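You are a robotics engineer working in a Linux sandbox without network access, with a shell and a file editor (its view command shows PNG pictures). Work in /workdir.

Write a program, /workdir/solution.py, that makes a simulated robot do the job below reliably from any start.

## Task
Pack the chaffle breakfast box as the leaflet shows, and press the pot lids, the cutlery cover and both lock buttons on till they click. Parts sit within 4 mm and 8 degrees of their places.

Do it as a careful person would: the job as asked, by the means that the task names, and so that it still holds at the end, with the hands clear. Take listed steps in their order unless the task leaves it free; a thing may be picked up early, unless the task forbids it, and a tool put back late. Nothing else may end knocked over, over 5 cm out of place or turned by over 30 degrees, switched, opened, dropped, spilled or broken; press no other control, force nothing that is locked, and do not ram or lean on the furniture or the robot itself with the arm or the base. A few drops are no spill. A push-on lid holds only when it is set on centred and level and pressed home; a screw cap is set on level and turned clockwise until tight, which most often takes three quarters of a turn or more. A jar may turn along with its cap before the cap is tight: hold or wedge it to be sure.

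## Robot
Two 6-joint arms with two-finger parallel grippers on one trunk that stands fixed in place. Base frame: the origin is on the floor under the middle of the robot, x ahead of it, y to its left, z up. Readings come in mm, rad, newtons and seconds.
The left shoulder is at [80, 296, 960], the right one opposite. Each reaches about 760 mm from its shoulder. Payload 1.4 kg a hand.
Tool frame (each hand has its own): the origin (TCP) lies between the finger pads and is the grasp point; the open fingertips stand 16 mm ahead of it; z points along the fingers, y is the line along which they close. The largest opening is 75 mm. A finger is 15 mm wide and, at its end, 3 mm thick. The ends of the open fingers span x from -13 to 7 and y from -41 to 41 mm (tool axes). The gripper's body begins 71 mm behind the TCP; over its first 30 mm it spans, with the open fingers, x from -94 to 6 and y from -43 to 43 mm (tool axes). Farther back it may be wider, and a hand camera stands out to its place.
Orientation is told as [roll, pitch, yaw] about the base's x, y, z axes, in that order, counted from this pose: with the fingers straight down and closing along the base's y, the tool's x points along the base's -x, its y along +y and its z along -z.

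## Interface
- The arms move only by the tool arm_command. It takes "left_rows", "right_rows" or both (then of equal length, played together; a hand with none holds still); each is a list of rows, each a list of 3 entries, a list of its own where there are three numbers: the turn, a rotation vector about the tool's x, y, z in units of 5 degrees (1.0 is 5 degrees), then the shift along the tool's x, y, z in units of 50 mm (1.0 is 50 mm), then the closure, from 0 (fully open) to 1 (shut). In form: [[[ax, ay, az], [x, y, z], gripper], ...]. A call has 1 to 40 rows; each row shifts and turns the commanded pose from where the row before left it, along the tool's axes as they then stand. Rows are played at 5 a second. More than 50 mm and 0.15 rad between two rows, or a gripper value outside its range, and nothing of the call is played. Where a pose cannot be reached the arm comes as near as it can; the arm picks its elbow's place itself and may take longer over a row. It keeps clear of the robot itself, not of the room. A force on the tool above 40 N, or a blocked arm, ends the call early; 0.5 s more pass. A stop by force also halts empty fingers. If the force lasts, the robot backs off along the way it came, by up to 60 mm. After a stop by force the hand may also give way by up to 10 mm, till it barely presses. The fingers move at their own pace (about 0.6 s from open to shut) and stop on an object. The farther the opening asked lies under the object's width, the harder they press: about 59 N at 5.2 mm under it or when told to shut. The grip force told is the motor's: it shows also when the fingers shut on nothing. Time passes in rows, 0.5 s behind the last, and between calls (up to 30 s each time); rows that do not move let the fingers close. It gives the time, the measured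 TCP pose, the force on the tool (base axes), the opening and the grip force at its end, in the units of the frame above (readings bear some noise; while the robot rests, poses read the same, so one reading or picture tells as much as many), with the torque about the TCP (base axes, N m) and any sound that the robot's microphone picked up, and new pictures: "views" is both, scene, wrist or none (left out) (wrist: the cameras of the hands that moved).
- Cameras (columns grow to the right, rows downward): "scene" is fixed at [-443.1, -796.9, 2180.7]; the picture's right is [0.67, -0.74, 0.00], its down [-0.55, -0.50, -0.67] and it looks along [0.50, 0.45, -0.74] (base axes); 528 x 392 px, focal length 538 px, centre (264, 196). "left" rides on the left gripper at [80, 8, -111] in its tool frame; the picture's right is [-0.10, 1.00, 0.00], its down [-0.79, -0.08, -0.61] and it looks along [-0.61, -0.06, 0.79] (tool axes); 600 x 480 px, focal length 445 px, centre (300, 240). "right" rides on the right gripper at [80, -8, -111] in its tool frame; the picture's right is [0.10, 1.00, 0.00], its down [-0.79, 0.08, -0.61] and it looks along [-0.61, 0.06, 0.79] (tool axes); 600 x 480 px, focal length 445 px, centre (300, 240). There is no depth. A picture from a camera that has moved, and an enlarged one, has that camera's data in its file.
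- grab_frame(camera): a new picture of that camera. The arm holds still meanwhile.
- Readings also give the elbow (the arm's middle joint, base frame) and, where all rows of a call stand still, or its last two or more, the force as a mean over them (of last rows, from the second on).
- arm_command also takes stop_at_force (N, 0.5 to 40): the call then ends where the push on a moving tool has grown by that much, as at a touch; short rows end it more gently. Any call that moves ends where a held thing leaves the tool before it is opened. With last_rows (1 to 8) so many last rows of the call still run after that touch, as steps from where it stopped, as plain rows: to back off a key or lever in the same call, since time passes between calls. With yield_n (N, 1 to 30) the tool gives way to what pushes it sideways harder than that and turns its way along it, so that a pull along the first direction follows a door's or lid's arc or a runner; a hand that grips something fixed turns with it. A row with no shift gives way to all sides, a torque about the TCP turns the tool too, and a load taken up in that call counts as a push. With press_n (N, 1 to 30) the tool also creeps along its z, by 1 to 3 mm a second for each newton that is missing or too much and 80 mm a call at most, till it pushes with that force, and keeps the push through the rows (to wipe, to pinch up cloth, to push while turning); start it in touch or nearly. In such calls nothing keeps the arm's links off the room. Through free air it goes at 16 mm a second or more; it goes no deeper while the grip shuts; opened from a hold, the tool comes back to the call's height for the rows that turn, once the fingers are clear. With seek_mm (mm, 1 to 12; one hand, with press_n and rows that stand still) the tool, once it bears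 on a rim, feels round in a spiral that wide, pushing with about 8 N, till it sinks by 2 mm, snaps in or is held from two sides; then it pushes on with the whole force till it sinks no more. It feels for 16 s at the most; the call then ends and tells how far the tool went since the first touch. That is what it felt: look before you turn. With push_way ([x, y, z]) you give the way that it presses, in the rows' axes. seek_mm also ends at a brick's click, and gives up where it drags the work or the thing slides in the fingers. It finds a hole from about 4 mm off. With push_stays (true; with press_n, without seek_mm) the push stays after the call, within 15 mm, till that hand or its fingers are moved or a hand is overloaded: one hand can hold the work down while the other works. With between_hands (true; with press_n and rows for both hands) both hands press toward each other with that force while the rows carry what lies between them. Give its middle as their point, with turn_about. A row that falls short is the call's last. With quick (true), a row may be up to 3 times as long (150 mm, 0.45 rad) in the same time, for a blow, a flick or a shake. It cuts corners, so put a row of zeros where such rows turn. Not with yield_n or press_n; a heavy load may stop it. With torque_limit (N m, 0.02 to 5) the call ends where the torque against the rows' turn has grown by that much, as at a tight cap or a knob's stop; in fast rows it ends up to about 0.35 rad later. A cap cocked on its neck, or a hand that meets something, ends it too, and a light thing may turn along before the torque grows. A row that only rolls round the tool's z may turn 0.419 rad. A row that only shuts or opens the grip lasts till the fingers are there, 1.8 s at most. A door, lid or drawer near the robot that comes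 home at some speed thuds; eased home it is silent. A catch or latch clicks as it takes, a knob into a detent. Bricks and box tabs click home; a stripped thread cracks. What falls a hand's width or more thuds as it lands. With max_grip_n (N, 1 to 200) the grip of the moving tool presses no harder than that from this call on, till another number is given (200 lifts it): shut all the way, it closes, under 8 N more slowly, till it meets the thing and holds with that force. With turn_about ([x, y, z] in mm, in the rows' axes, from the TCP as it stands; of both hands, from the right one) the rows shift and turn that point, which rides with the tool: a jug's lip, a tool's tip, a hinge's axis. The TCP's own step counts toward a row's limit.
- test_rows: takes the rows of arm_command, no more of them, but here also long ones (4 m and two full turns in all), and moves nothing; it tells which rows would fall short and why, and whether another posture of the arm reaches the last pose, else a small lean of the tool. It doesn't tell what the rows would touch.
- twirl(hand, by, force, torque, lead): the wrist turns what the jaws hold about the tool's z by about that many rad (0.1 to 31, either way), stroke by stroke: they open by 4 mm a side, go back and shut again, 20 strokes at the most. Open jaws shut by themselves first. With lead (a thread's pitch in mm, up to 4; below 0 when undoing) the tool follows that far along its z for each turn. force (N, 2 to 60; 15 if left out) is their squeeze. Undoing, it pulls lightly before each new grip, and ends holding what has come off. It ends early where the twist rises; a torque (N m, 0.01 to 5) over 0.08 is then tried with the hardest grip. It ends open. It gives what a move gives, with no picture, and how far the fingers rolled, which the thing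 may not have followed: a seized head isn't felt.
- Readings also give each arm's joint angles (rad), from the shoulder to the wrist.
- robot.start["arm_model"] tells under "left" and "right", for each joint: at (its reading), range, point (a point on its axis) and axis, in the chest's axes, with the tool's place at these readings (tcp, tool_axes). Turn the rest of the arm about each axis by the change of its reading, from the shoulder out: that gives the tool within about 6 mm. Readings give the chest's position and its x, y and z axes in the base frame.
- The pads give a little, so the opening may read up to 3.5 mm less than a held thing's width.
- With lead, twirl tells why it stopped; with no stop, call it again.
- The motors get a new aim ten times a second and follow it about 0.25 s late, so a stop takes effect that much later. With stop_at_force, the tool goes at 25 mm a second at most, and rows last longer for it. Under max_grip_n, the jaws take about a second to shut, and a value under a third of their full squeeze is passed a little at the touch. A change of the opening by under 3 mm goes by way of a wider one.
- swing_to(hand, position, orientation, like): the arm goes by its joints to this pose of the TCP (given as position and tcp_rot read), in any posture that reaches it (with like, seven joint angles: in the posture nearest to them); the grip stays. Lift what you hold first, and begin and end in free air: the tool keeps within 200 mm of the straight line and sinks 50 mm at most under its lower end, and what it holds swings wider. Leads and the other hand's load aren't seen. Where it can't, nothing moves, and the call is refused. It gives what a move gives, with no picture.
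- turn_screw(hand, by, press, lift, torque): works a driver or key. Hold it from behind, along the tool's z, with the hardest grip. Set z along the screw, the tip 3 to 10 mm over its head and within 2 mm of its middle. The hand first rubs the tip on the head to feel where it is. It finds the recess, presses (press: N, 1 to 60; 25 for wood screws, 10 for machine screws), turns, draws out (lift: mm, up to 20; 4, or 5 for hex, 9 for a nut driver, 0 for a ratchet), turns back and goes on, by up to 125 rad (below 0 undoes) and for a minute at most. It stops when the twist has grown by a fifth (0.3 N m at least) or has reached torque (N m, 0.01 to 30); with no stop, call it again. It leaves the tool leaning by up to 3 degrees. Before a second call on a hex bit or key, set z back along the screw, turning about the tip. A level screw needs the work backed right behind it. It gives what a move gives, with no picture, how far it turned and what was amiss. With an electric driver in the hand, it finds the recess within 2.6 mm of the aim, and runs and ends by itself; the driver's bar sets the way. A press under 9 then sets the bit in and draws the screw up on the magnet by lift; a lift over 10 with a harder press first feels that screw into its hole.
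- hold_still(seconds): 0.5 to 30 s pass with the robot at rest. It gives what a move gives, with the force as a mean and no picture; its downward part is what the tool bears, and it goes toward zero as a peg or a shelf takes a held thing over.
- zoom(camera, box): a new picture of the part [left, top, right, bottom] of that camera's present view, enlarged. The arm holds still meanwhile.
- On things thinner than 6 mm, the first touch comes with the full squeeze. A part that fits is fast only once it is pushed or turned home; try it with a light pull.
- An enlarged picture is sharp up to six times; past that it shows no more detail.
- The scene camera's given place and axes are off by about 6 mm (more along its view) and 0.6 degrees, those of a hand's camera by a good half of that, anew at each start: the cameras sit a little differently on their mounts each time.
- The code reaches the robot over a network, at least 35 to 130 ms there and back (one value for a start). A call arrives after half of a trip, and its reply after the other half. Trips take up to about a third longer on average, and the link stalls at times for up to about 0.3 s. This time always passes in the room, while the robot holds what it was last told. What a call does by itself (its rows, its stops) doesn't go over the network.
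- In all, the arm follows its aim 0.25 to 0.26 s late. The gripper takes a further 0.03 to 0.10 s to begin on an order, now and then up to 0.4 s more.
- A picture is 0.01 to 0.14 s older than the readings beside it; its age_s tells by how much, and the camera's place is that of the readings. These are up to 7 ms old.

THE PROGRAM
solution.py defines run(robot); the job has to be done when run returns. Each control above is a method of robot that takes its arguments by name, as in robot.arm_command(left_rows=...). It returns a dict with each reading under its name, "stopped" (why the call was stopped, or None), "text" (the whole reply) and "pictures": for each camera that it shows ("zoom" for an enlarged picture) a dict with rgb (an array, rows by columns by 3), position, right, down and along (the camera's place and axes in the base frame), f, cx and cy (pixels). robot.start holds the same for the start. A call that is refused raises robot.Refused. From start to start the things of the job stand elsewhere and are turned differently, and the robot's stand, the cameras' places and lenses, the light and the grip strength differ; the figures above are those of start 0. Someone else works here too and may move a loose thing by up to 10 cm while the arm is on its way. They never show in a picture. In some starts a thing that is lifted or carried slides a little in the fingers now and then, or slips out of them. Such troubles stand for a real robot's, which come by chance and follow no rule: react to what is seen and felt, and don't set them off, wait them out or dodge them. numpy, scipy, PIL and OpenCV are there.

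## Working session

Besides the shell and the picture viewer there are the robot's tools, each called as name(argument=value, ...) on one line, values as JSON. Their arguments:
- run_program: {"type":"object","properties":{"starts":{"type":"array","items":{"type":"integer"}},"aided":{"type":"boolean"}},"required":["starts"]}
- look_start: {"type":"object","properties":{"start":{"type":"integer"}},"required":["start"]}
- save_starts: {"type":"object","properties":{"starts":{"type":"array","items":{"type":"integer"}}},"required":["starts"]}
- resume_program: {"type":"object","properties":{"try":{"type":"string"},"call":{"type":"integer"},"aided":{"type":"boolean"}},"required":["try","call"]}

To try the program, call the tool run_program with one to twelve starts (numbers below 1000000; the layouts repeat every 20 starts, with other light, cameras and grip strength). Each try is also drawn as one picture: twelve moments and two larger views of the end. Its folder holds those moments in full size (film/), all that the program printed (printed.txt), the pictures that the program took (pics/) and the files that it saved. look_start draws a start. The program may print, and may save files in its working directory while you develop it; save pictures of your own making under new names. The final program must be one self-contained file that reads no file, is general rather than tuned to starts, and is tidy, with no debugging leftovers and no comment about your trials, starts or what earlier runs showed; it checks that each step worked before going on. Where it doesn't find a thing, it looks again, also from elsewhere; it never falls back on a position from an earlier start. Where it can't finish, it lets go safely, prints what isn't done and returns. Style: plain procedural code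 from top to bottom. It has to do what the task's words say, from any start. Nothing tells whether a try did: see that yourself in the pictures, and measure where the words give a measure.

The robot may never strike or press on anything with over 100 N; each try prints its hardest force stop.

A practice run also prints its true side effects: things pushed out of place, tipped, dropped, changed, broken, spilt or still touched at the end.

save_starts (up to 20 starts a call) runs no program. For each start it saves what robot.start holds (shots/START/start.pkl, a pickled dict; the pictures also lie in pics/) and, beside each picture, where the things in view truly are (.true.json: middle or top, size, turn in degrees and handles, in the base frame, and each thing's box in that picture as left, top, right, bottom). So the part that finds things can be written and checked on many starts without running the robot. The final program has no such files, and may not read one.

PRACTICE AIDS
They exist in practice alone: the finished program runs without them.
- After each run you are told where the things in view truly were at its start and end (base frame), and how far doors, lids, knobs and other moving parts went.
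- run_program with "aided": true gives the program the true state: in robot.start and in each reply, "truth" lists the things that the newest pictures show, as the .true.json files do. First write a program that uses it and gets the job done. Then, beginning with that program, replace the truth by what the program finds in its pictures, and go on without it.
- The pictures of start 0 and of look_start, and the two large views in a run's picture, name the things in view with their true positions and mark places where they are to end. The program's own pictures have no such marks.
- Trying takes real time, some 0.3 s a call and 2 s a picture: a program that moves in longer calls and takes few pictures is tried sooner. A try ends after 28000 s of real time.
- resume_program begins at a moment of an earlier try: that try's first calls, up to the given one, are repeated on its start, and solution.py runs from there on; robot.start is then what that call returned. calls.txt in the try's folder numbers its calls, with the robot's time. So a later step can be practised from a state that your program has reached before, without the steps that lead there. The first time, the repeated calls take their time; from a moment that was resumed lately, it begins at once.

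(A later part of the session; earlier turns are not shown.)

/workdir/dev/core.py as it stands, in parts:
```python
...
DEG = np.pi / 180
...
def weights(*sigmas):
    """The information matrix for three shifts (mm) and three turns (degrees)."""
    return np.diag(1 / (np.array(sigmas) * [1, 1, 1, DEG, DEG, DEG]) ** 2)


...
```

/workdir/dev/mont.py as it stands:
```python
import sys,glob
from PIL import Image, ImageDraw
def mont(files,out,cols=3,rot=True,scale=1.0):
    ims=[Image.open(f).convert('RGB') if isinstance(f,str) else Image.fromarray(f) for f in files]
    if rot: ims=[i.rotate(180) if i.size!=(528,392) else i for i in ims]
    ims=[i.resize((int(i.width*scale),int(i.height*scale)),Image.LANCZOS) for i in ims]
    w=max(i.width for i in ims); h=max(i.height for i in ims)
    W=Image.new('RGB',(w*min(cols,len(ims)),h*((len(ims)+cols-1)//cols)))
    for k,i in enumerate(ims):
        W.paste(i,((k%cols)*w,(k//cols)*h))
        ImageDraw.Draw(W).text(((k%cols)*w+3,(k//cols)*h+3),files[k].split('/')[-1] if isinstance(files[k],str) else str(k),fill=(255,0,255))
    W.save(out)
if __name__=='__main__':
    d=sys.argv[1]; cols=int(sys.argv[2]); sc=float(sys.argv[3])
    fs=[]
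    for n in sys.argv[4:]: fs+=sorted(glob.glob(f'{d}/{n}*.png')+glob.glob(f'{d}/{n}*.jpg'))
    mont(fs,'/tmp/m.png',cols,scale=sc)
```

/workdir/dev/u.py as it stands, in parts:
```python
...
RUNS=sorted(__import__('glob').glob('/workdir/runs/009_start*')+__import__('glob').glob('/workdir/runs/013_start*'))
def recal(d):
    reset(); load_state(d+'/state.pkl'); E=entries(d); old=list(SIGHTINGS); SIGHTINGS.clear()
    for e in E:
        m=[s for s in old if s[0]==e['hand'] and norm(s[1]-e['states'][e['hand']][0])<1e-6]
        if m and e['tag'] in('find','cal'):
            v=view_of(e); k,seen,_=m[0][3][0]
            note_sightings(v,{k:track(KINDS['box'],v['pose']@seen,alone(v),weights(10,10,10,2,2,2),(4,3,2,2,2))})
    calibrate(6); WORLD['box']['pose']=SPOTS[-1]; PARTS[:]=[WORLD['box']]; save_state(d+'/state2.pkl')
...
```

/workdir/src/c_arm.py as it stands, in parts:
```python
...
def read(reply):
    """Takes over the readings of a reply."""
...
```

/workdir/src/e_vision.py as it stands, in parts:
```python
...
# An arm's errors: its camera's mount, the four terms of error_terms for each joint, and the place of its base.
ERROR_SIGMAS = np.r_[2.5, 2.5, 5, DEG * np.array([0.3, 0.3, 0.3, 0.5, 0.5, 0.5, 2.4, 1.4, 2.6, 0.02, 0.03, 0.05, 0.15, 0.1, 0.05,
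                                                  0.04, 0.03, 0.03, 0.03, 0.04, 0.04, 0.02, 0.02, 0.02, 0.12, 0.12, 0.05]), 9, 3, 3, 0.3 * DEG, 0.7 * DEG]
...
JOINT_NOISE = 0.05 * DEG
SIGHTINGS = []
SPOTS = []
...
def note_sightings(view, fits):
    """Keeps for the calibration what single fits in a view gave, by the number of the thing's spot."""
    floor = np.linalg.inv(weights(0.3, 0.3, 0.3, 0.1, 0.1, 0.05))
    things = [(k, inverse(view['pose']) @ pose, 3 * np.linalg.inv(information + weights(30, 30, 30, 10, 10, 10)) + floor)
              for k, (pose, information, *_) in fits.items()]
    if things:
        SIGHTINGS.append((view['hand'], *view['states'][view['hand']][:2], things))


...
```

```bash
cd /workdir; cat src/g_finding.py dev/u.py dev/d1.py dev/drv_survey.py dev/build.py
```

```text
# ---------------------------------------------------------------- finding the parts

def centre_of(part):
    return apply(part['pose'], [KINDS[part['kind']]['middle']])[0]


def sees(view, points):
    """Whether points lie in the free part of the picture."""
    X = apply(inverse(view['pose']), points)
    return lookup(view['free'], pixels(view, X) + 1) * (X[..., 2] > 50) * (X[..., 2] < 750)


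def votes(views, colour, low, size, z, step):
    """A map of a level at height z: for each cell, the share of the views that show the colour there."""
    share, count = 0, 0.3
    for view in views:
        M = (inverse(view['pose']) @ shift(low[0], low[1], z))[:3, [1, 0, 3]] * [step, step, 1]
        depth = M[2, 0] * np.arange(size[1]) + M[2, 1] * np.arange(size[0])[:, None] + M[2, 2]
        M[:2] = M[:2] * view['f'] + np.outer(view['centre'], M[2])
        seen, shown = (cv2.warpPerspective(image, M, (int(size[1]), int(size[0])), flags=cv2.WARP_INVERSE_MAP)
                       for image in (view['free'][1:-1, 1:-1], colour_map(view, colour)))
        seen = seen * ((depth > 50) & (depth < 750))
        share, count = share + seen * shown, count + seen
    return (share / count).astype(np.float32)


def seeds(shape, views, low, high, count, flat):
    """For each patch of a part's colour on which the views agree, the poses at which its footprints match it."""
    step, (colour, level) = 3., shape['sign']
    size, rests, best, poses = ((np.array(high) - low) / step).astype(int), shape['rests'][:1 if flat else None], [], []
    for rest in rests:
        corners = apply(rest, shape['hull'])
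        share = votes(views, colour, low, size, TABLE + level * corners[:, 2].max() + 3 * (not flat), step)
        half = int(norm(corners[:, :2]).max() / step) + 6
        for yaw in np.arange(0, 1 if len(shape['alike']) == 72 else 180, 10) * DEG:
            foot = cv2.convexHull((apply(about(2, yaw), corners)[:, 1::-1] / step + half).round().astype(np.int32))
            foot = cv2.fillConvexPoly(np.zeros((2 * half + 1,) * 2, np.float32), foot, 1)
            around = cv2.dilate(foot, np.ones((11, 11))) - cv2.dilate(foot, np.ones((3, 3)))
            best.append(cv2.filter2D(share, -1, foot / foot.sum() - around / around.sum(), borderType=cv2.BORDER_CONSTANT))
            poses.append(about(2, yaw) @ rest)
    points = np.stack(np.indices(size), -1) * step + low
    which = np.reshape(best, (len(rests), -1, *size)).argmax(1) + np.arange(0, len(best), len(best) // len(rests))[:, None, None]
    best, found = np.max(best, 0) * WORLD['table'][cells(points)], []
    while len(found) < count and best.max() > 0.12:
        i = np.unravel_index(best.argmax(), size)
        found.append(shift(*points[i], TABLE) @ np.array(poses)[which[:, i[0], i[1]]])
        best[norm(points - points[i]) < 0.2 * shape['size'][0] + 14] = 0
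    return found


def best_views(views, point, count=5):
    """The nearest views that show a point."""
    around = point + 12 * directions(-1, 1)
    shown = [v for v in views if sees(v, around).mean() > 0.6]
    return sorted(shown, key=lambda v: norm(v['pose'][:3, 3] - point))[:count]


def in_front(view, point, others):
    """The solids of the parts that may hide a point."""
    eye = view['pose'][:3, 3]
    return solids_of([p for p in others if norm((centre_of(p) - eye)[:2]) < norm((point - eye)[:2]) and centre_of(p)[2] > TABLE + 13])


def near(point, others, distance=260):
    return [p for p in others if norm(centre_of(p) - point) < distance]


def at_rest(shape, pose):
    """The nearest pose in which the part rests on the table."""
    poses = (pose @ shape['alike'])[:, None] @ inverse(shape['rests'])
    i, k = np.unravel_index((poses[..., 2, 2] - 1e-6 * np.arange(len(poses))[:, None]).argmax(), poses.shape[:2])
    x, y, _ = apply(pose, [shape['middle']])[0]
    rest = about(2, heading(poses[i, k])) @ shape['rests'][k]
    return shift(x, y, TABLE) @ shift(*-apply(rest, [shape['middle']])[0] * [1, 1, 0]) @ rest


def prior_at(pose, point, frame, *sigmas):
    """A prior for a pose, with spreads along the axes of a frame and turns about a point of the part."""
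    axes = frame.copy()
    axes[:3, 3] = apply(pose, [point])[0]
    change = adjoint(inverse(axes) @ pose)
    return change.T @ weights(*sigmas) @ change


def dropped(shape, pose, others):
    """Where a part comes to rest on the table or on the low things that may bear it, and whether they do."""
    rest = at_rest(shape, pose)
    middle, body = apply(rest, [shape['middle']])[0], apply(rest, shape['cloud'])
    body = np.vstack([body, (body + middle) / 2 * [1, 1, 0] + [0, 0, TABLE]]) if body[:, 2].max() > TABLE + 30 else body
    ground = np.full(len(body), TABLE)
    for other in others:
        if other['kind'] in BEARERS:
            base, local = KINDS[other['kind']]['solids'][0][1].max(0), apply(inverse(other['pose']), body)
            ground = np.where((abs(local[:, :2]) < base[:2]).all(1), other['pose'][2, 3] + base[2], ground)
    if ground.max() < TABLE + 2:
        return rest, False
    along, tilts = about(2, heading(rest)), np.arange(-16, 17, 2) * DEG
    across = tilts if body[:, 2].max() < TABLE + 15 else np.zeros(1)
    leans = (along @ about(0, across)[:, None] @ about(1, tilts) @ inverse(along)).reshape(-1, 4, 4)
    heights = (ground - apply(leans, body - middle)[..., 2]).max(1)
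    return shift(*middle[:2], heights.min()) @ leans[heights.argmin()] @ shift(*-middle) @ rest, True


def fit_flat(shape, pose, views, others, give=0.3):
    prior = prior_at(pose, shape['middle'], np.eye(4), 8, 8, give, give, give, 8)
    return track(shape, pose, views, prior, (8, 6, 4, 3, 2, 2), solids_of(others))


def fit_loose(shape, pose, views, others):
    """Tracks a part that lies about, as resting on what is under it unless the pictures speak against that."""
    free = track(shape, pose, views, prior_at(pose, shape['middle'], np.eye(4), 8, 8, 4, 5, 5, 8), (7, 5, 4, 3, 2, 2), solids_of(others))
    middle = apply(free[0], [shape['middle']])[0]
    sight = np.mean([unit(view['pose'][:3, 3] - middle) for view in views], 0)
    rest = free[0]
    for _ in range(2):
        rest, borne = dropped(shape, rest, others)
        rest = shift(*(middle + sight / sight[2] * (apply(rest, [shape['middle']])[0, 2] - middle[2]) - apply(rest, [shape['middle']])[0])) @ rest
    resting = fit_flat(shape, rest, views, others, 2.5 if borne else 0.3)
    sunk = apply(free[0], shape['hull'])[:, 2].min() < TABLE - 2
    return resting if sunk or resting[2] > free[2] - 0.1 else free


def fit_at(shape, seed, views, others, flat):
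    """The best fit of a part near a pose, and a mark up to 1 for how well it agrees with the views."""
    middle = apply(seed, [shape['middle']])[0]
    views, others = best_views(views, middle), near(middle, others)
    if not views:
        return None, 0.
    maps = [hunting_maps(view, shape, in_front(view, middle, others)) for view in views]
    size = shape['size'][0]
    n = 300 if size > 50 else 60
    x, y = middle[:2, None] + RANDOM.normal(size=(2, n)) * (3 + 0.02 * size)
    lift = RANDOM.uniform(-12, 10, n).clip(0) * (not flat)
    yaw = RANDOM.normal(size=n) * RANDOM.choice([0.05, 0.15, 0.8], n) + RANDOM.choice([0, np.pi], n)
    poses = shift(x, y, middle[2] + lift) @ about(2, yaw) @ shift(*-middle) @ seed
    spread = adjoint(shift(*shape['middle'])) * [2 + 0.04 * size, 2.5, 2.5, 0.07, 0.05, 0.06]
    poses, scores = hunt(shape, poses, views, maps, spread[:, [0, 1, 5]] if flat else spread, rounds=4, keep=6 if size > 50 else 3)
    if scores[0] < 0.12 * len(views):
        return None, 0.
    tries = [poses[0]] + ([poses[0] @ about(2, np.pi)] if len(shape['alike']) == 1 else [])
    fits = [(fit_flat if flat else fit_loose)(shape, pose, views, others) for pose in tries]
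    pose, _, support, count = max(fits, key=lambda fit: fit[2])
    filled = sum(overlap(view, m, shape, pose[None])[0] for view, m in zip(views, maps)) / (len(views) + 0.3)
    return pose, (support * count / (count + 10) + filled / 0.7) / 2


def clashes(shape, pose, others):
    """Whether a part at this pose would be inside another."""
    core = apply(pose, shape['middle'] + 0.5 * (shape['cloud'] - shape['middle']))
    return any(((core @ planes[:, :3].T + planes[:, 3]).max(1) < 1.5).mean() > 0.3 for planes, _ in solids_of(others))


def find(name, views, low, high, wanted=1, flat=False):
    """The poses of up to so many parts of a kind that are not yet known, the surest first."""
    shape, others, fits, found = KINDS[name], standing(), [], []
    for seed in seeds(shape, views, low, high, 2 * wanted + 5, flat):
        sure = [part for part, mark in fits if mark > 0.62]
        if len(sure) < wanted and not clashes(shape, shift(z=9 * (not flat)) @ seed[0], others + sure):
            pose, mark = max((fit_at(shape, pose, views, others + sure, flat) for pose in seed), key=lambda fit: fit[1])
            if mark > 0.4 and not clashes(shape, pose, others + sure):
                fits.append((dict(kind=name, pose=pose), mark))
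    WORLD['marks'] = [round(float(m), 2) for p, m in fits]
    for part, mark in sorted(fits, key=lambda fit: -fit[1]):
        if len(found) < wanted and not clashes(shape, part['pose'], found):
            found.append(part)
    return [part['pose'] for part in found]


def recalibrate(views, things):
    """Adds the sightings of things that stand flat on the table to the calibration."""
    first = len(SPOTS)
    SPOTS.extend(thing['pose'] for thing in things)
    for view in views:
        fits = {}
        for k, thing in enumerate(things):
            if sees(view, apply(thing['pose'], KINDS[thing['kind']]['hull'])).mean() > 0.45:
                others = [p for p in near(centre_of(thing), standing([thing]), 200)]
                fit = track(KINDS[thing['kind']], thing['pose'], alone(view), weights(3, 3, 3, 0.6, 0.6, 1.5), (7, 4, 3, 2), solids_of(others))
                if fit[2] > 0.6 and fit[3] > 20:
                    fits[first + k] = fit
        note_sightings(view, fits)
    calibrate(5)
    for thing, pose in zip(things, SPOTS[first:]):
        thing['pose'] = pose
    for view in views:
        pose_view(view)


def map_table(views):
    """Marks how far the table reaches."""
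    bare = votes(views, 'table', ORIGIN + 2, np.array(MAP_SIZE) // 4, TABLE, 4.) > 0.45
    _, labels, stats, _ = cv2.connectedComponentsWithStats(cv2.morphologyEx(bare.astype(np.uint8), cv2.MORPH_OPEN, np.ones((5, 5))))
    bare = (labels == 1 + stats[1:, 4].argmax()).astype(np.uint8)
    table = cv2.fillConvexPoly(np.zeros_like(bare), cv2.convexHull(cv2.findNonZero(bare)), 1)
    WORLD['table'] = cv2.resize(table, MAP_SIZE[::-1], interpolation=cv2.INTER_NEAREST)
import os; os.environ['OMP_NUM_THREADS']='1'; os.environ['OPENBLAS_NUM_THREADS']='1'
import core
from core import *
import pickle,time
from mont import mont
cv2.setNumThreads(1)
np.set_printoptions(precision=2, suppress=True, linewidth=200)
def reset():
    SPOTS.clear(); ARMS.clear(); SIGHTINGS.clear(); PARTS.clear(); WORLD.clear()
    for h in SIDE: ARMS[h]=dict(slack=np.zeros(6),errors=ERROR_MEANS.copy(),casts=[],sag=np.zeros(6),closure=0.,part=None); set_errors(h,ERROR_MEANS.copy())
    WORLD.update(heard=0,box=dict(kind='box',pose=None,hand=None))
def rgb_of(view): return view['rgb'] if 'rgb' in view else np.clip((view['soft']/512)**2-4,0,255).astype(np.uint8)
def draw(view,items,s=1.,im=None,blockers=()):
    if im is None: im=cv2.resize(rgb_of(view),None,fx=s,fy=s,interpolation=cv2.INTER_CUBIC)
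    for shape,pose,*col in items:
        P=outline(view,pose,shape,list(blockers),3)
        for p in linearised(view,pose,P)[0]: cv2.circle(im,tuple(int(round(a)) for a in ((p+.5)*s-.5)*16),10,col[0] if col else (255,0,255),-1,cv2.LINE_AA,4)
    return im
LOG=[]
def log(*a):
    with open('log.txt','a') as f: print('%6.1f #%d'%(WORLD.get('t') or 0,len(LOG)),*a,file=f)
def record(keep=True):
    """log every picture (png) with arm states and truth"""
    orig=core.make_view; oread=core.read
    def rd(reply):
        if 'truth' in reply: WORLD['truth']=reply['truth']
        if reply.get('stopped') or 'reach' in reply.get('text','')[:3000] and reply.get('t'): log('STOP',reply['text'][:400])
        WORLD['t']=reply.get('t',WORLD.get('t'))
        return oread(reply)
    def mv(hand,pic):
        v=orig(hand,pic); v['n']=len(LOG)
        e=dict(hand=hand,f=pic['f'],cx=pic['cx'],cy=pic['cy'],png=cv2.imencode('.png',pic['rgb'],[cv2.IMWRITE_PNG_COMPRESSION,1])[1],states=v['states'],truth=WORLD.get('truth'),tag=WORLD.get('tag'),t=WORLD.get('t'))
        LOG.append(None)
        with open('views.pkl','ab') as f: pickle.dump(e,f)
        return v
    core.make_view=mv; core.read=rd
def entries(d):
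    out=[]
    with open(d+'/views.pkl','rb') as f:
        while True:
            try: out.append(pickle.load(f))
            except EOFError: return out
def view_of(e):
    for h,(q,sl,o) in e['states'].items(): ARMS[h].update(q=q,slack=sl,opening=o)
    rgb=cv2.imdecode(e['png'],1); v=core.make_view(e['hand'],dict(rgb=rgb,f=e['f'],cx=e['cx'],cy=e['cy'])); v['rgb']=rgb
    return v
def save_state(name='state.pkl'):
    pickle.dump((ARMS,{k:v for k,v in WORLD.items() if k!='robot'},PARTS,SIGHTINGS,SPOTS),open(name,'wb'))
def load_state(name):
    a,w,p,s,*sp=pickle.load(open(name,'rb')); ARMS.clear(); ARMS.update(a); WORLD.update(w); PARTS[:]=p; SIGHTINGS[:]=s
    for h,a in ARMS.items(): set_errors(h,np.r_[a['errors'],np.zeros(35-len(a['errors']))])
    if sp: SPOTS[:]=sp[0]
    else: SPOTS[:]=WORLD.pop('spots'); SIGHTINGS[:]=[(h,q,sl,[(k,seen,spread)]) for h,q,sl,k,seen,spread in s]
def show_cal():
    for h,a in ARMS.items(): e=a['errors']; print(h,sum(s[0]==h for s in SIGHTINGS),e[:3],*np.degrees(e[3:6])[None],*np.degrees(e[6:30]).reshape(-1,6),e[30:])
def residuals():
    R=[]
    for hand,q,slack,things in SIGHTINGS:
        C=camera_model(hand,q,slack)[0]
        for k,seen,spread in things:
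            m=inverse(seen)@inverse(C)@SPOTS[k]; a=seen[:3,3]; b=(inverse(C)@SPOTS[k])[:3,3]
            R.append(np.r_[norm(np.cross(unit(a),b)),unscrew(m)@np.linalg.solve(spread,unscrew(m)),k])
    return np.array(R)
NAMES={'breakfast box':'box','chaffle half':'chaffle','sausage link':'sausage','cream cheese pot':'cheese pot','breakfast box lid':'lid','travel fork':'fork','travel spoon':'spoon','lock button':'button','cutlery cover':'cover'}
def truth_of(E):
    T=[]
    for e in E:
        for t in e['truth'] or []:
            T=[o for o in T if not(o['name']==t['name'] and norm(np.array(o['centre'])-t['centre'])<12)]+[t]
    return T
def truth_poses(T,box=None):
    b=[t for t in T if t['name']=='breakfast box'][-1]
    G=(WORLD['box']['pose'] if box is None else box)@inverse(shift(*b['centre'][:2],740)@about(2,b['yaw']*DEG))
    G=shift(*(apply(G,[b['centre']])[0,:2]-b['centre'][:2]),0)
    return [(NAMES.get(t['name'],t['name']),G@shift(*t['centre'])@about(2,t['yaw']*DEG)@shift(*-KINDS[NAMES.get(t['name'],t['name'])]['middle']),t) for t in T if NAMES.get(t['name'],t['name']) in KINDS]
RUNS=sorted(__import__('glob').glob('/workdir/runs/009_start*')+__import__('glob').glob('/workdir/runs/013_start*'))
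def recal(d):
    reset(); load_state(d+'/state.pkl'); E=entries(d); old=list(SIGHTINGS); SIGHTINGS.clear()
    for e in E:
        m=[s for s in old if s[0]==e['hand'] and norm(s[1]-e['states'][e['hand']][0])<1e-6]
        if m and e['tag'] in('find','cal'):
            v=view_of(e); k,seen,_=m[0][3][0]
            note_sightings(v,{k:track(KINDS['box'],v['pose']@seen,alone(v),weights(10,10,10,2,2,2),(4,3,2,2,2))})
    calibrate(6); WORLD['box']['pose']=SPOTS[-1]; PARTS[:]=[WORLD['box']]; save_state(d+'/state2.pkl')
def crops(V,point,half=60,items=(),colour=None,n=4,size=240):
    out=[]
    for v in best_views(V,np.array(point,float),n):
        X=apply(inverse(v['pose']),[point])[0]; u=pixels(v,X); w=half*v['f']/X[2]; s=size/2/w
        M=np.float32([[s,0,size/2-s*u[0]],[0,s,size/2-s*u[1]]]); im=cv2.warpAffine(rgb_of(v),M,(size,size),flags=cv2.INTER_CUBIC)
        for shape,pose,*col in items:
            P=outline(v,pose,shape,[],5/s)
            for p in linearised(v,pose,P)[0]: cv2.circle(im,tuple(int(round(a)) for a in (M[:,:2]@p+M[:,2])*16),10,col[0] if col else (255,0,255),-1,cv2.LINE_AA,4)
        out.append(im)
        if colour: out.append(cv2.warpAffine(np.dstack([(colour_map(v,colour)*255).astype(np.uint8)]*3),M,(size,size)))
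    return out+[np.zeros((size,size,3),np.uint8)]*(n*(1+bool(colour))-len(out))
from u import *
import sys
FLAT=[('dividers',1),('lid',1),('ice pack',1),('rack',1),('cover',1),('board',1),('cheese pot',1),('syrup pot',1),('fork',1),('spoon',1),('pot lid',2),('button',2)]
ERR=[]
def report(names):
    TP=truth_poses(truth_of(E)); out=[]
    for p in PARTS:
        if p['kind'] in names:
            k,M=('short divider',p['pose']@shift(z=8)) if p['kind']=='dividers' else (p['kind'],p['pose']); c=apply(M,[KINDS[k]['middle']])[0]
            T=[apply(Q,[KINDS[k]['middle']])[0]-c for kk,Q,_ in TP if kk==k]
            if T and norm(min(T,key=norm))<60: e=min(T,key=norm); ERR.append(np.r_[c[:2]-WORLD['box']['pose'][:2,3],e]); out+=[k[:7]+str(e.round(1))]*int(norm(e)>3.2)
    print('   ',' '.join(out))
for d in [r for r in RUNS if len(sys.argv)<2 or r.split('start')[1] in sys.argv[1:]]:
    reset(); load_state(d+'/state2.pkl'); E=entries(d); PARTS[:]=[WORLD['box']]
    V=[view_of(e) for e in E if e['tag']=='survey']; t0=time.time()
    map_table(V); y=WORLD['box']['pose'][1,3]; msg=''
    def search(L,flat):
        global msg
        for name,n in L:
            P=find(name,V,(230,y-560),(860,y+640),n,flat); msg+=' %s%s%s'%(name[:7],WORLD['marks'],'' if len(P)==n else 'MISSING')
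            PARTS.extend(dict(kind=name,pose=p,hand=None) for p in P)
    search(FLAT,True); t1=time.time()
    recalibrate(V,list(PARTS)); t2=time.time(); R=residuals()
    search([('chaffle',4),('sausage',2)],False)
    print(d[-8:],'t %.0f %.0f %.0f'%(t1-t0,t2-t1,time.time()-t2),len(R),'lateral',np.percentile(R[:,0],[50,90,98]),msg); report(KINDS)
    save_state(d+'/state3.pkl')
    if len(sys.argv)==2: mont([draw(v,[(KINDS[p['kind']],p['pose']) for p in PARTS]) for v in V][:12],'/tmp/m.png',4,scale=0.8)
ERR=np.array(ERR); ok=norm(ERR[:,2:])<5; A=np.c_[ERR[ok,:2]/100,np.ones(ok.sum())]; print('error per 100mm',np.linalg.lstsq(A,ERR[ok,2:4],rcond=None)[0].T, ERR[ok,2:].std(0))
import sys; sys.path.insert(0,'/workdir/dev')
from u import *
import core
def closeups(robot):
    load_state('/workdir/runs/009_start3/state.pkl'); WORLD['robot']=robot; core.read(robot.start)
    T={}
    for e in entries('/workdir/runs/009_start3'):
        for t in e['truth']: T[t['name']]=t
    print(T)
    for h in SIDE: resync(h)
    maps=relief()
    for name,t in T.items():
        c=np.array(t['centre'])+[-4.5,-10,0]; h='left' if c[1]>-100 else 'right'; done=[]
        r=max(t['size'])/2+12
        for k in range(4):
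            q=camera_choices(h,c,(230+r,300+r) if c[0]<600 else (300,480),maps,4000)
            P=c+block(-r,r,-r,r,-5,5)*0.75
            seen,rays=in_sight(h,q,P); ok=seen.mean(1)>=min(1,np.sort(seen.mean(1))[-30]); q=q[ok]; d=unit(rays[ok].mean(1))
            sc=d[:,2] if k==0 else -d[:,2] if k==1 else -norm(d[:,None]-np.array(done)).min(1)
            WORLD['tag']='close '+name
            v=look_from(h,q[np.argsort(sc)],maps); done.append(unit(c-v['pose'][:3,3]))
            X=apply(inverse(v['pose']),[c])[0]; u=pixels(v,X); w=max(50,r*v['f']/X[2]*1.1)
            box=[max(0,u[0]-w),max(0,u[1]-w*.8),min(600,u[0]+w),min(480,u[1]+w*.8)]
            WORLD['tag']='zoom '+name
            core.make_view(h,core.read(robot.zoom(camera=h,box=[int(b) for b in box]))['pictures']['zoom'])
def run(robot):
    record(); t0=time.time()
    if robot.start['t']>1: return closeups(robot)
    begin(robot); WORLD['tag']='find'
    find_box(); WORLD['tag']='cal'
    for h in ('right','left'):
        calibrate_arm(h); travel(h,home(h))
    y=WORLD['box']['pose'][1,3]; WORLD['tag']='survey'
    V=survey((260,y-520),(830,y+600)); print(len(LOG),WORLD['box']['pose'][:3,3],'real',time.time()-t0)
    save_state()
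import glob
src=''.join(open(f).read() for f in sorted(glob.glob('/workdir/src/[a-z]_*.py')))
open('/workdir/dev/core.py','w').write(src.rstrip()+'\n')
```

```bash
cd /workdir; python3 - <<'E'
import re
s=open('src/e_vision.py').read()
a=s.index('ERROR_SIGMAS = '); b=s.index('SIGHTINGS = []')
s=s[:a]+'''ERROR_UNITS = np.r_[np.ones(3), np.full(27, DEG), np.ones(3), DEG, DEG]
ERROR_MEANS = ERROR_UNITS * np.r_[0, 0, 0, -0.3, 0, 0,
                                  0, 0.2, 0, 0, 0, 0,
                                  0, 0.035, 0.02, 0.33, 0.25, 0,
                                  -0.085, 0, 0, 0, -0.03, -0.05,
                                  0, 0, 0, 0.05, 0.115, 0,
                                  0, 0, -2.9, 0, -0.75]
ERROR_SIGMAS = ERROR_UNITS * np.r_[2.3, 2.3, 4.3, 0.2, 0.15, 0.27,
                                   0.4, 0.15, 0.25, 2.3, 1.1, 2.5,
                                   0.01, 0.01, 0.012, 0.05, 0.25, 0.01,
                                   0.03, 0.012, 0.012, 0.02, 0.015, 0.012,
                                   0.01, 0.03, 0.01, 0.03, 0.035, 0.01,
                                   10, 2, 1.5, 0.23, 0.21]
JOINT_NOISE = np.array([0.05, 0.03, 0.03, 0.03, 0.03, 0.03]) * DEG
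'''+s[b:]
s=s.replace("weights(0.3, 0.3, 0.3, 0.1, 0.1, 0.05))","weights(0.2, 0.2, 0.2, 0.07, 0.07, 0.04))").replace("3 * np.linalg.inv(information","1.5 * np.linalg.inv(information")
open('src/e_vision.py','w').write(s)
E
python3 dev/build.py; cd dev; time python3 -c "
from u import *
for d in RUNS: recal(d)
"; time python3 d1.py
```

```text
_start17 t 7 2 3 73 lateral [0.55 1.28 1.85]  divider[0.66] lid[0.8] ice pac[0.83] rack[0.71] cover[0.9] board[0.77] cheese [0.62] syrup p[0.86] fork[0.63] spoon[0.62, 0.62, 0.62] pot lid[0.84, 0.69] button[0.81, 0.78] chaffle[0.75, 0.76, 0.78, 0.77] sausage[0.8, 0.83]
    
9_start3 t 5 1 2 62 lateral [0.53 1.17 1.89]  divider[0.69] lid[0.76] ice pac[0.67] rack[0.63] cover[0.86] board[0.74] cheese [0.54] syrup p[0.85] fork[0.73] spoon[0.63] pot lid[0.85, 0.81] button[0.72, 0.68] chaffle[0.81, 0.81, 0.7, 0.77] sausage[0.84, 0.82]
    
9_start9 t 7 3 3 69 lateral [0.55 1.09 1.61]  divider[0.46, 0.59, 0.63] lid[0.8] ice pac[0.87] rack[0.81] cover[0.77] board[0.57, 0.56] cheese [0.62] syrup p[0.89] fork[0.67] spoon[0.63] pot lid[0.86, 0.85] button[0.78, 0.85] chaffle[0.65, 0.79, 0.77, 0.8] sausage[0.85, 0.84]
    
3_start0 t 6 2 3 69 lateral [0.65 1.5  1.74]  divider[0.74] lid[0.8] ice pac[0.86] rack[0.66] cover[0.84] board[0.81] cheese [0.63] syrup p[0.69] fork[0.62, 0.5, 0.46, 0.41, 0.42] spoon[0.64] pot lid[0.86, 0.87] button[0.82, 0.71] chaffle[0.79, 0.81, 0.82, 0.75] sausage[0.8, 0.83]
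    
3_start1 t 7 2 3 66 lateral [0.58 1.18 2.03]  divider[0.72] lid[0.84] ice pac[0.82] rack[0.65] cover[0.86] board[0.72] cheese [0.57] syrup p[0.82] fork[0.64] spoon[0.61, 0.61] pot lid[0.83, 0.73] button[0.72, 0.73] chaffle[0.7, 0.68, 0.75, 0.73] sausage[0.77, 0.79]
    chaffle[-2.3 -2.3  4.8]
_start10 t 9 2 4 73 lateral [0.51 1.   1.46]  divider[0.44, 0.45, 0.62] lid[0.73] ice pac[0.81] rack[0.53] cover[0.87] board[0.64] cheese [0.64] syrup p[0.65] fork[0.68] spoon[0.6, 0.47, 0.6] pot lid[0.83, 0.83] button[0.84, 0.78] chaffle[0.68, 0.76, 0.78, 0.76] sausage[0.82, 0.75]
    
3_start2 t 9 3 3 70 lateral [0.58 1.19 1.92]  divider[0.66] lid[0.78] ice pac[0.89] rack[0.76] cover[0.88] board[0.58, 0.58, 0.59] cheese [0.68] syrup p[0.83] fork[0.64] spoon[0.51, 0.51] pot lid[0.84, 0.86] button[0.75, 0.71] chaffle[0.82, 0.82, 0.75, 0.83] sausage[0.85, 0.88]
    
3_start4 t 8 3 4 73 lateral [0.52 1.04 1.65]  divider[0.69] lid[0.83] ice pac[0.87] rack[0.68] cover[0.87] board[0.76] cheese [0.6] syrup p[0.91] fork[0.76] spoon[0.58, 0.53, 0.57] pot lid[0.85, 0.83] button[0.82, 0.74] chaffle[0.8, 0.77, 0.74, 0.77] sausage[0.85, 0.84]
    chaffle[1.2 1.2 3.8]
3_start5 t 7 2 3 74 lateral [0.65 1.53 1.84]  divider[0.68] lid[0.76] ice pac[0.82] rack[0.69] cover[0.86] board[0.74] cheese [0.64] syrup p[0.83] fork[0.68] spoon[0.57, 0.41] pot lid[0.83, 0.84] button[0.79, 0.79] chaffle[0.83, 0.76, 0.82, 0.83] sausage[0.77, 0.81]
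    sausage[-3.6 -1.   0.2]
3_start6 t 10 2 6 65 lateral [0.64 1.12 1.28]  divider[0.69] lid[0.82] ice pac[0.86] rack[0.53] cover[0.89] board[0.57, 0.58, 0.57] cheese [0.55] syrup p[0.86] fork[0.72] spoon[0.62, 0.58, 0.4] pot lid[0.76, 0.75] button[0.77, 0.78] chaffle[0.81, 0.73, 0.74, 0.58] sausage[0.78, 0.69]
    
3_start7 t 5 2 2 70 lateral [0.64 1.23 1.48]  divider[0.68] lid[0.8] ice pac[0.91] rack[0.76] cover[0.84] board[0.6, 0.56, 0.46] cheese [0.66] syrup p[0.71] fork[0.66] spoon[0.64] pot lid[0.9, 0.87] button[0.76, 0.72] chaffle[0.84, 0.82, 0.77, 0.8] sausage[0.85, 0.9]
    sausage[ 0.2 -2.   3. ]
3_start8 t 9 3 3 79 lateral [0.47 1.07 1.54]  divider[0.68] lid[0.79] ice pac[0.93] rack[0.58] cover[0.89] board[0.76] cheese [0.59, 0.42, 0.4] syrup p[0.88] fork[0.71] spoon[0.61, 0.61, 0.58] pot lid[0.86, 0.9] button[0.81, 0.75] chaffle[0.83, 0.77, 0.82, 0.66] sausage[0.88, 0.73]
    chaffle[-2.6 -1.4  1.7] sausage[-2.7 -1.8  0.1]
error per 100mm [[-0.24 -0.04 -0.  ]
 [ 0.11 -0.16  0.15]] [1.09 0.87 0.69]
real	0m34.746s
user	0m32.544s
sys	0m1.019s

real	2m45.129s
user	2m43.727s
sys	0m0.743s
```

View /workdir/start0/pics/000_scene.png

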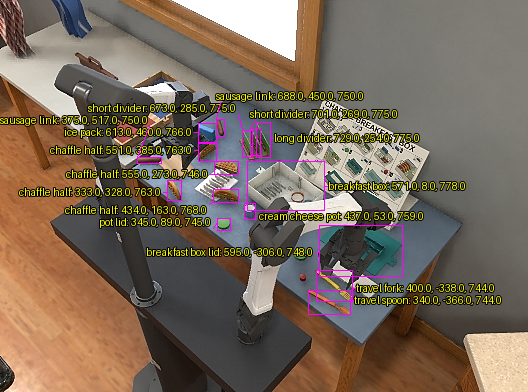

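```bash
cd /workdir; python3 dev/lay.py; cat dev/lay.py dev/rect.py dev/mont.py; ls runs shots | head -80
```

```text
0 BOX(571,8,38,-94) LD(729,254,35,-118) SD(673,285,35,-118) SD(701,269,35,-118) ICE(613,460,26,-78) CH(333,328,23,76) CH(434,163,28,118,t7) CH(551,385,23,-179) CH(555,273,6,-71,t90) SA(375,517,10,-45) SA(688,450,10,55) CP(437,53,19) LID(595,-306,8,-89) F(400,-338,4,-94) S(340,-366,4,-82) PL(345,89,5)
1 BOX(579,3,38,-91) LD(660,260,35,-90) SD(596,260,35,-90) SD(628,260,35,-90) ICE(743,340,26,-177) CH(328,200,23,-65) CH(547,210,23,82) CH(758,228,23,85) SA(332,74,10,-87) SA(604,529,10,-179) SP(387,93,19) CP(340,-95,19) LID(591,-303,8,-90) F(384,-381,4,-89) S(339,-430,4,87) PL(443,-3,5)
2 BOX(563,-110,38,-90) LD(745,158,35,-79) SD(682,146,35,-79) SD(713,152,35,-79) ICE(675,291,26,119) CH(328,308,23,79) CH(332,146,23,100) CH(401,253,29,-141,t9) CH(753,307,23,61) SA(485,367,19,43) SA(506,239,10,178) SP(431,16,19) CP(387,-48,19) LID(598,-400,8,-90) F(370,-448,4,-118) S(383,-189,4,9)
3 BOX(556,-47,38,-89) LD(636,182,35,-103) SD(574,197,35,-103) SD(605,190,35,-103) ICE(790,367,26,100) CH(361,357,29,173,t7) CH(364,101,23,10) CH(403,443,23,-21) CH(499,343,23,91) SA(343,296,10,-7) SA(545,420,10,101) SP(362,-127,19) CP(370,42,19) LID(598,-350,8,-90) F(398,-430,4,-94) S(331,-376,4,-92)
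4 BOX(558,10,38,-90) LD(660,260,35,-90) SD(596,260,35,-90) SD(628,260,35,-90) ICE(808,367,26,-125) CH(395,144,28,68,t6) CH(492,500,23,20) CH(524,374,23,72) CH(751,248,23,-61) SA(341,378,10,39) SA(628,472,10,172) SP(343,257,19) CP(325,-85,19) LID(598,-300,8,-90) F(399,-410,4,-170) S(348,-263,4,-80)
5 BOX(584,-93,38,-84) LD(708,158,35,-91) SD(644,159,35,-91) SD(676,158,35,-91) ICE(606,343,26,87) CH(317,174,23,-92) CH(422,209,9,-29,t97) CH(534,355,23,128) CH(579,121,23,120) SA(340,320,10,34) SA(690,373,10,-33) SP(400,-28,19) CP(401,-87,19) LID(595,-403,8,-89) F(394,-466,4,-83) S(333,-470,4,103)
6 BOX(578,1,38,-85) LD(670,250,35,-84) SD(607,243,35,-84) SD(638,247,35,-84) ICE(601,481,26,-43) CH(357,311,23,7) CH(392,153,23,178) CH(523,460,23,105) CH(778,141,23,77) SA(529,351,10,-52) SP(423,74,19) CP(352,4,19) LID(598,-300,8,-90) F(313,-379,4,-85) S(379,-323,4,-99) PL(405,-183,5)
7 BOX(564,-3,38,-88) LD(631,238,35,-65) SD(573,211,35,-65) SD(602,225,35,-65) ICE(716,284,26,117) CH(333,170,23,-95) CH(346,308,23,-109) CH(466,391,32,110) CH(529,431,23,-82) SA(692,484,10,-10) SP(407,12,19) CP(462,-184,19) LID(598,-300,8,-90) F(389,-342,4,-90) S(326,-350,4,-93) PL(353,-212,5)
8 BOX(553,3,38,-87) LD(653,276,35,-84) SD(589,269,35,-84) SD(621,272,35,-84) ICE(775,154,26,62) CH(332,158,23,86) CH(465,251,30,-101) CH(485,393,32,136) CH(775,309,23,61) SA(349,470,10,88) SA(359,337,10,90) SP(414,-23,19) CP(335,-33,19) LID(598,-300,8,-90) F(322,-370,4,-86) S(386,-310,4,-84)
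9 BOX(521,-342,38,-89) LD(659,-118,35,-113) SD(600,-93,35,-113) SD(630,-106,35,-113) ICE(564,21,26,-165) CH(289,-204,23,109) CH(445,144,23,156) CH(523,-132,23,106) CH(665,96,23,49) SA(359,81,19,80) SA(473,12,10,114,t144) SP(359,-381,19) CP(282,26,19) LID(544,-680,8,-92) F(349,-684,4,-88) S(303,-700,4,-90)
10 BOX(573,-96,38,-95) LD(636,196,35,-102) SD(573,210,35,-102) SD(605,203,35,-102) ICE(784,276,26,-152) CH(414,327,32,-13) CH(438,141,30,-99) CH(719,86,23,131) SA(324,290,10,24) SA(533,365,10,-53) SP(433,-158,19) CP(391,-28,19) LID(598,-400,8,-90) F(396,-478,4,-89) S(353,-450,4,-90) PL(365,-177,5)
11 BOX(539,62,38,-95) LD(581,308,35,-90) SD(517,307,35,-90) SD(549,308,35,-90) ICE(679,436,26,-39) CH(273,133,23,72) CH(294,404,23,-56) CH(430,416,32,-78) CH(527,435,23,-120) SA(334,483,16,177,t9) SA(519,532,10,1) SP(282,247,19) CP(379,174,19) LID(549,-263,8,-90) F(362,-275,4,-90) S(400,-38,4,96)
12 BOX(557,116,38,-87) LD(662,366,35,-92) SD(598,368,35,-92) SD(630,367,35,-92) ICE(801,348,26,-72) CH(328,347,23,100) CH(356,458,23,-109) CH(427,187,23,82) CH(550,588,23,60) SA(430,463,19,-78) SA(522,473,10,-141) SP(361,220,19) CP(399,49,19) LID(597,-177,8,-91) F(391,-279,4,-90) S(348,-251,4,-85)
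13 BOX(536,-92,38,-94) LD(735,120,35,-102) SD(673,134,35,-102) SD(704,127,35,-102) ICE(677,285,26,178) CH(383,389,28,-88,t6) CH(421,160,30,-98) CH(485,151,30,-98) CH(566,296,23,139) SA(287,225,10,-90) SA(451,283,16,150,t10) SP(298,-20,19) CP(400,-40,19) LID(548,-400,8,-90) F(343,-384,4,-94) S(287,-374,4,-83)
14 BOX(586,-23,38,-91) LD(713,189,35,-105) SD(651,206,35,-105) SD(682,198,35,-105) ICE(536,412,26,-108) CH(333,405,23,-97) CH(419,255,14,-150,t92) CH(433,113,28,100,t6) CH(744,307,23,12) SA(337,177,10,124) SA(397,435,14,119,t8) SP(441,-3,19) CP(378,65,19) LID(599,-342,8,-87) F(403,-400,4,-90) S(348,-441,4,-99)
15 BOX(537,-53,38,-89) LD(581,204,35,-105) SD(551,213,35,-105) ICE(647,393,26,0) CH(282,148,23,-59) CH(532,362,23,-30) CH(654,61,23,-87) CH(725,204,23,148) SA(360,445,19,88) SA(423,368,19,-7) SP(313,-143,19) CP(406,-23,19) LID(548,-350,8,-90) F(339,-400,4,-92) S(282,-378,4,-97) PL(306,-241,5)
16 BOX(570,-109,38,-89) LD(682,179,35,-107) SD(621,198,35,-107) SD(651,189,35,-107) ICE(735,339,26,58) CH(341,348,23,33) CH(461,-10,23,-89) CH(541,174,23,98) CH(633,325,23,80) SA(379,273,15,23,t10) SA(540,297,10,-111,t72) SP(436,-113,19) CP(346,15,19) LID(598,-400,8,-90) F(398,-465,4,-89) S(342,-459,4,-101)
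17 BOX(532,-162,38,89) LD(614,127,35,-88) SD(550,125,35,-88) SD(582,126,35,-88) ICE(514,249,26,-177) CH(497,118,23,104) CH(630,296,23,-129) CH(651,6,23,-169) CH(785,160,23,-132) SA(417,357,10,-127) SA(518,335,10,-117) SP(280,231,19) CP(390,-7,19) LID(548,-450,8,-90) F(344,-500,4,-81) S(275,-473,4,83)
18 BOX(541,-83,38,-91) LD(620,165,35,-86) SD(557,161,35,-86) SD(589,163,35,-86) ICE(673,367,26,126) CH(298,282,23,104) CH(459,128,29,-134,t9) CH(632,283,23,6) CH(752,120,23,172) SA(387,379,17,-39,t12) SA(526,353,10,-117) SP(353,-294,19) CP(329,-149,19) LID(548,-400,8,-90) F(345,-483,4,-88) S(295,-501,4,-91)
19 BOX(552,-79,38,-96) LD(755,113,35,-77) SD(693,99,35,-77) SD(724,106,35,-77) ICE(704,275,26,-130) CH(356,198,29,42,t9) CH(438,410,23,-7) CH(552,195,23,108) CH(789,364,23,115) SA(364,335,16,-44,t13) SA(440,234,19,86) SP(375,-122,19) CP(378,-15,19) LID(590,-386,8,-89) F(393,-435,4,-90) S(348,-453,4,-95)
import json,glob,numpy as np
AB={'breakfast box':'BOX','long divider':'LD','short divider':'SD','ice pack':'ICE','chaffle half':'CH','sausage link':'SA','syrup pot':'SP','cream cheese pot':'CP','breakfast box lid':'LID','travel fork':'F','travel spoon':'S','pot lid':'PL','cutlery cover':'CC','lock button':'LB'}
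def layout(s):
    out=[]
    for f in glob.glob(f'/workdir/shots/{s}/pics/*.true.json'):
        d=json.load(open(f)); d=d if isinstance(d,list) else d.get('things',d)
        for t in d:
            if not any(o['name']==t['name'] and o['centre']==t['centre'] for o in out): out.append(t)
    return sorted(out,key=lambda t:(list(AB).index(t['name']) if t['name'] in AB else 99,t['centre'][0]))
if __name__=='__main__':
  for s in range(20):
    print(s,' '.join(f"{AB.get(t['name'],t['name'])}({t['centre'][0]:.0f},{t['centre'][1]:.0f},{t['centre'][2]-740:.0f}"+(f",{t['yaw']:.0f}" if AB.get(t['name']) not in('SP','CP','PL','LB') else '')+(f",t{t['tilt']:.0f}" if t.get('tilt',0)>1 else '')+")" for t in layout(s)))
from u import *
import sys
def rect(V,cx,cy,z,yaw=0,half=90,s=2.5):
    n=int(2*half*s); g=(np.arange(n)+.5)/s-half
    X,Y=np.meshgrid(g,-g); P=apply(shift(cx,cy,z)@about(2,yaw*DEG),np.c_[X.ravel(),Y.ravel(),0*X.ravel()])
    out=[]
    for v in V:
        C=apply(inverse(v['pose']),P); u=pixels(v,C).reshape(n,n,2).astype(np.float32)
        m=1-paint(v,v['robot']); vis=cv2.remap(m,u,None,cv2.INTER_NEAREST)
        if vis[n//4:-n//4,n//4:-n//4].mean()>.9 and C[:,2].min()>50:
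            im=cv2.remap(v['rgb'],u,None,cv2.INTER_CUBIC)
            for k in range(-half+10,half,10):
                p=int((k+half)*s); L=12 if k%50==0 else 5
                cv2.line(im,(p,0),(p,L),(255,255,0)); cv2.line(im,(0,p),(L,p),(255,255,0))
            out.append((unit(v['pose'][:3,3]-[cx,cy,z])[2],im))
    return [im for _,im in sorted(out,key=lambda t:-t[0])]
if __name__=='__main__':
    d=sys.argv[1]; reset(); load_state(d+'/state2.pkl')
    V=[view_of(e) for e in entries(d)]
    ims=[]
    for a in sys.argv[2:]:
        ims+=rect(V,*map(float,a.split(',')))[:4]
    mont(ims,'/tmp/m.png',4,rot=False)
import sys,glob
from PIL import Image, ImageDraw
def mont(files,out,cols=3,rot=True,scale=1.0):
    ims=[Image.open(f).convert('RGB') if isinstance(f,str) else Image.fromarray(f) for f in files]
    if rot: ims=[i.rotate(180) if i.size!=(528,392) else i for i in ims]
    ims=[i.resize((int(i.width*scale),int(i.height*scale)),Image.LANCZOS) for i in ims]
    w=max(i.width for i in ims); h=max(i.height for i in ims)
    W=Image.new('RGB',(w*min(cols,len(ims)),h*((len(ims)+cols-1)//cols)))
    for k,i in enumerate(ims):
        W.paste(i,((k%cols)*w,(k//cols)*h))
        ImageDraw.Draw(W).text(((k%cols)*w+3,(k//cols)*h+3),files[k].split('/')[-1] if isinstance(files[k],str) else str(k),fill=(255,0,255))
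    W.save(out)
if __name__=='__main__':
    d=sys.argv[1]; cols=int(sys.argv[2]); sc=float(sys.argv[3])
    fs=[]
    for n in sys.argv[4:]: fs+=sorted(glob.glob(f'{d}/{n}*.png')+glob.glob(f'{d}/{n}*.jpg'))
    mont(fs,'/tmp/m.png',cols,scale=sc)
runs:
002_start0
003_start3
004_start3
005_start16
005_start3
006_start3
006_start4
006_start5
006_start6
006_start7
006_start8
007_start1
007_start3
007_start4
007_start7
007_start8
008_start1
009_start17
009_start3
009_start9
010_start3
011_start3
012_start3
013_start0
013_start1
013_start10
013_start2
013_start4
013_start5
013_start6
013_start7
013_start8
014_start3

shots:
0
1
10
11
12
13
14
15
16
17
18
19
2
3
4
5
6
7
8
9
```

```bash
cd /workdir/dev; python3 d1.py 3; ls /workdir/start0/pics /workdir/start0; ls /workdir/runs/010_start3 /workdir/runs/012_start3
```

```text
9_start3 t 5 2 2 61 lateral [0.55 1.18 1.9 ]  divider[0.67] lid[0.76] ice pac[0.66] rack[0.63] cover[0.86] board[0.74] cheese [0.55] syrup p[0.85] fork[0.72] spoon[0.63] pot lid[0.85, 0.78] button[0.72, 0.69] chaffle[0.81, 0.8, 0.7, 0.78] sausage[0.84, 0.82]
    
error per 100mm [[-0.26 -0.11  0.01]
 [ 0.29 -0.14  0.72]] [0.89 0.68 0.75]
/workdir/start0:
pics

/workdir/start0/pics:
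000_left.json
000_left.png
000_right.json
000_right.png
000_scene.json
000_scene.png
/workdir/runs/010_start3:
calls.txt
film
film.png
pics
printed.txt
solution.py
views.pkl

/workdir/runs/012_start3:
calls.txt
film
film.png
pics
printed.txt
solution.py
views.pkl
```

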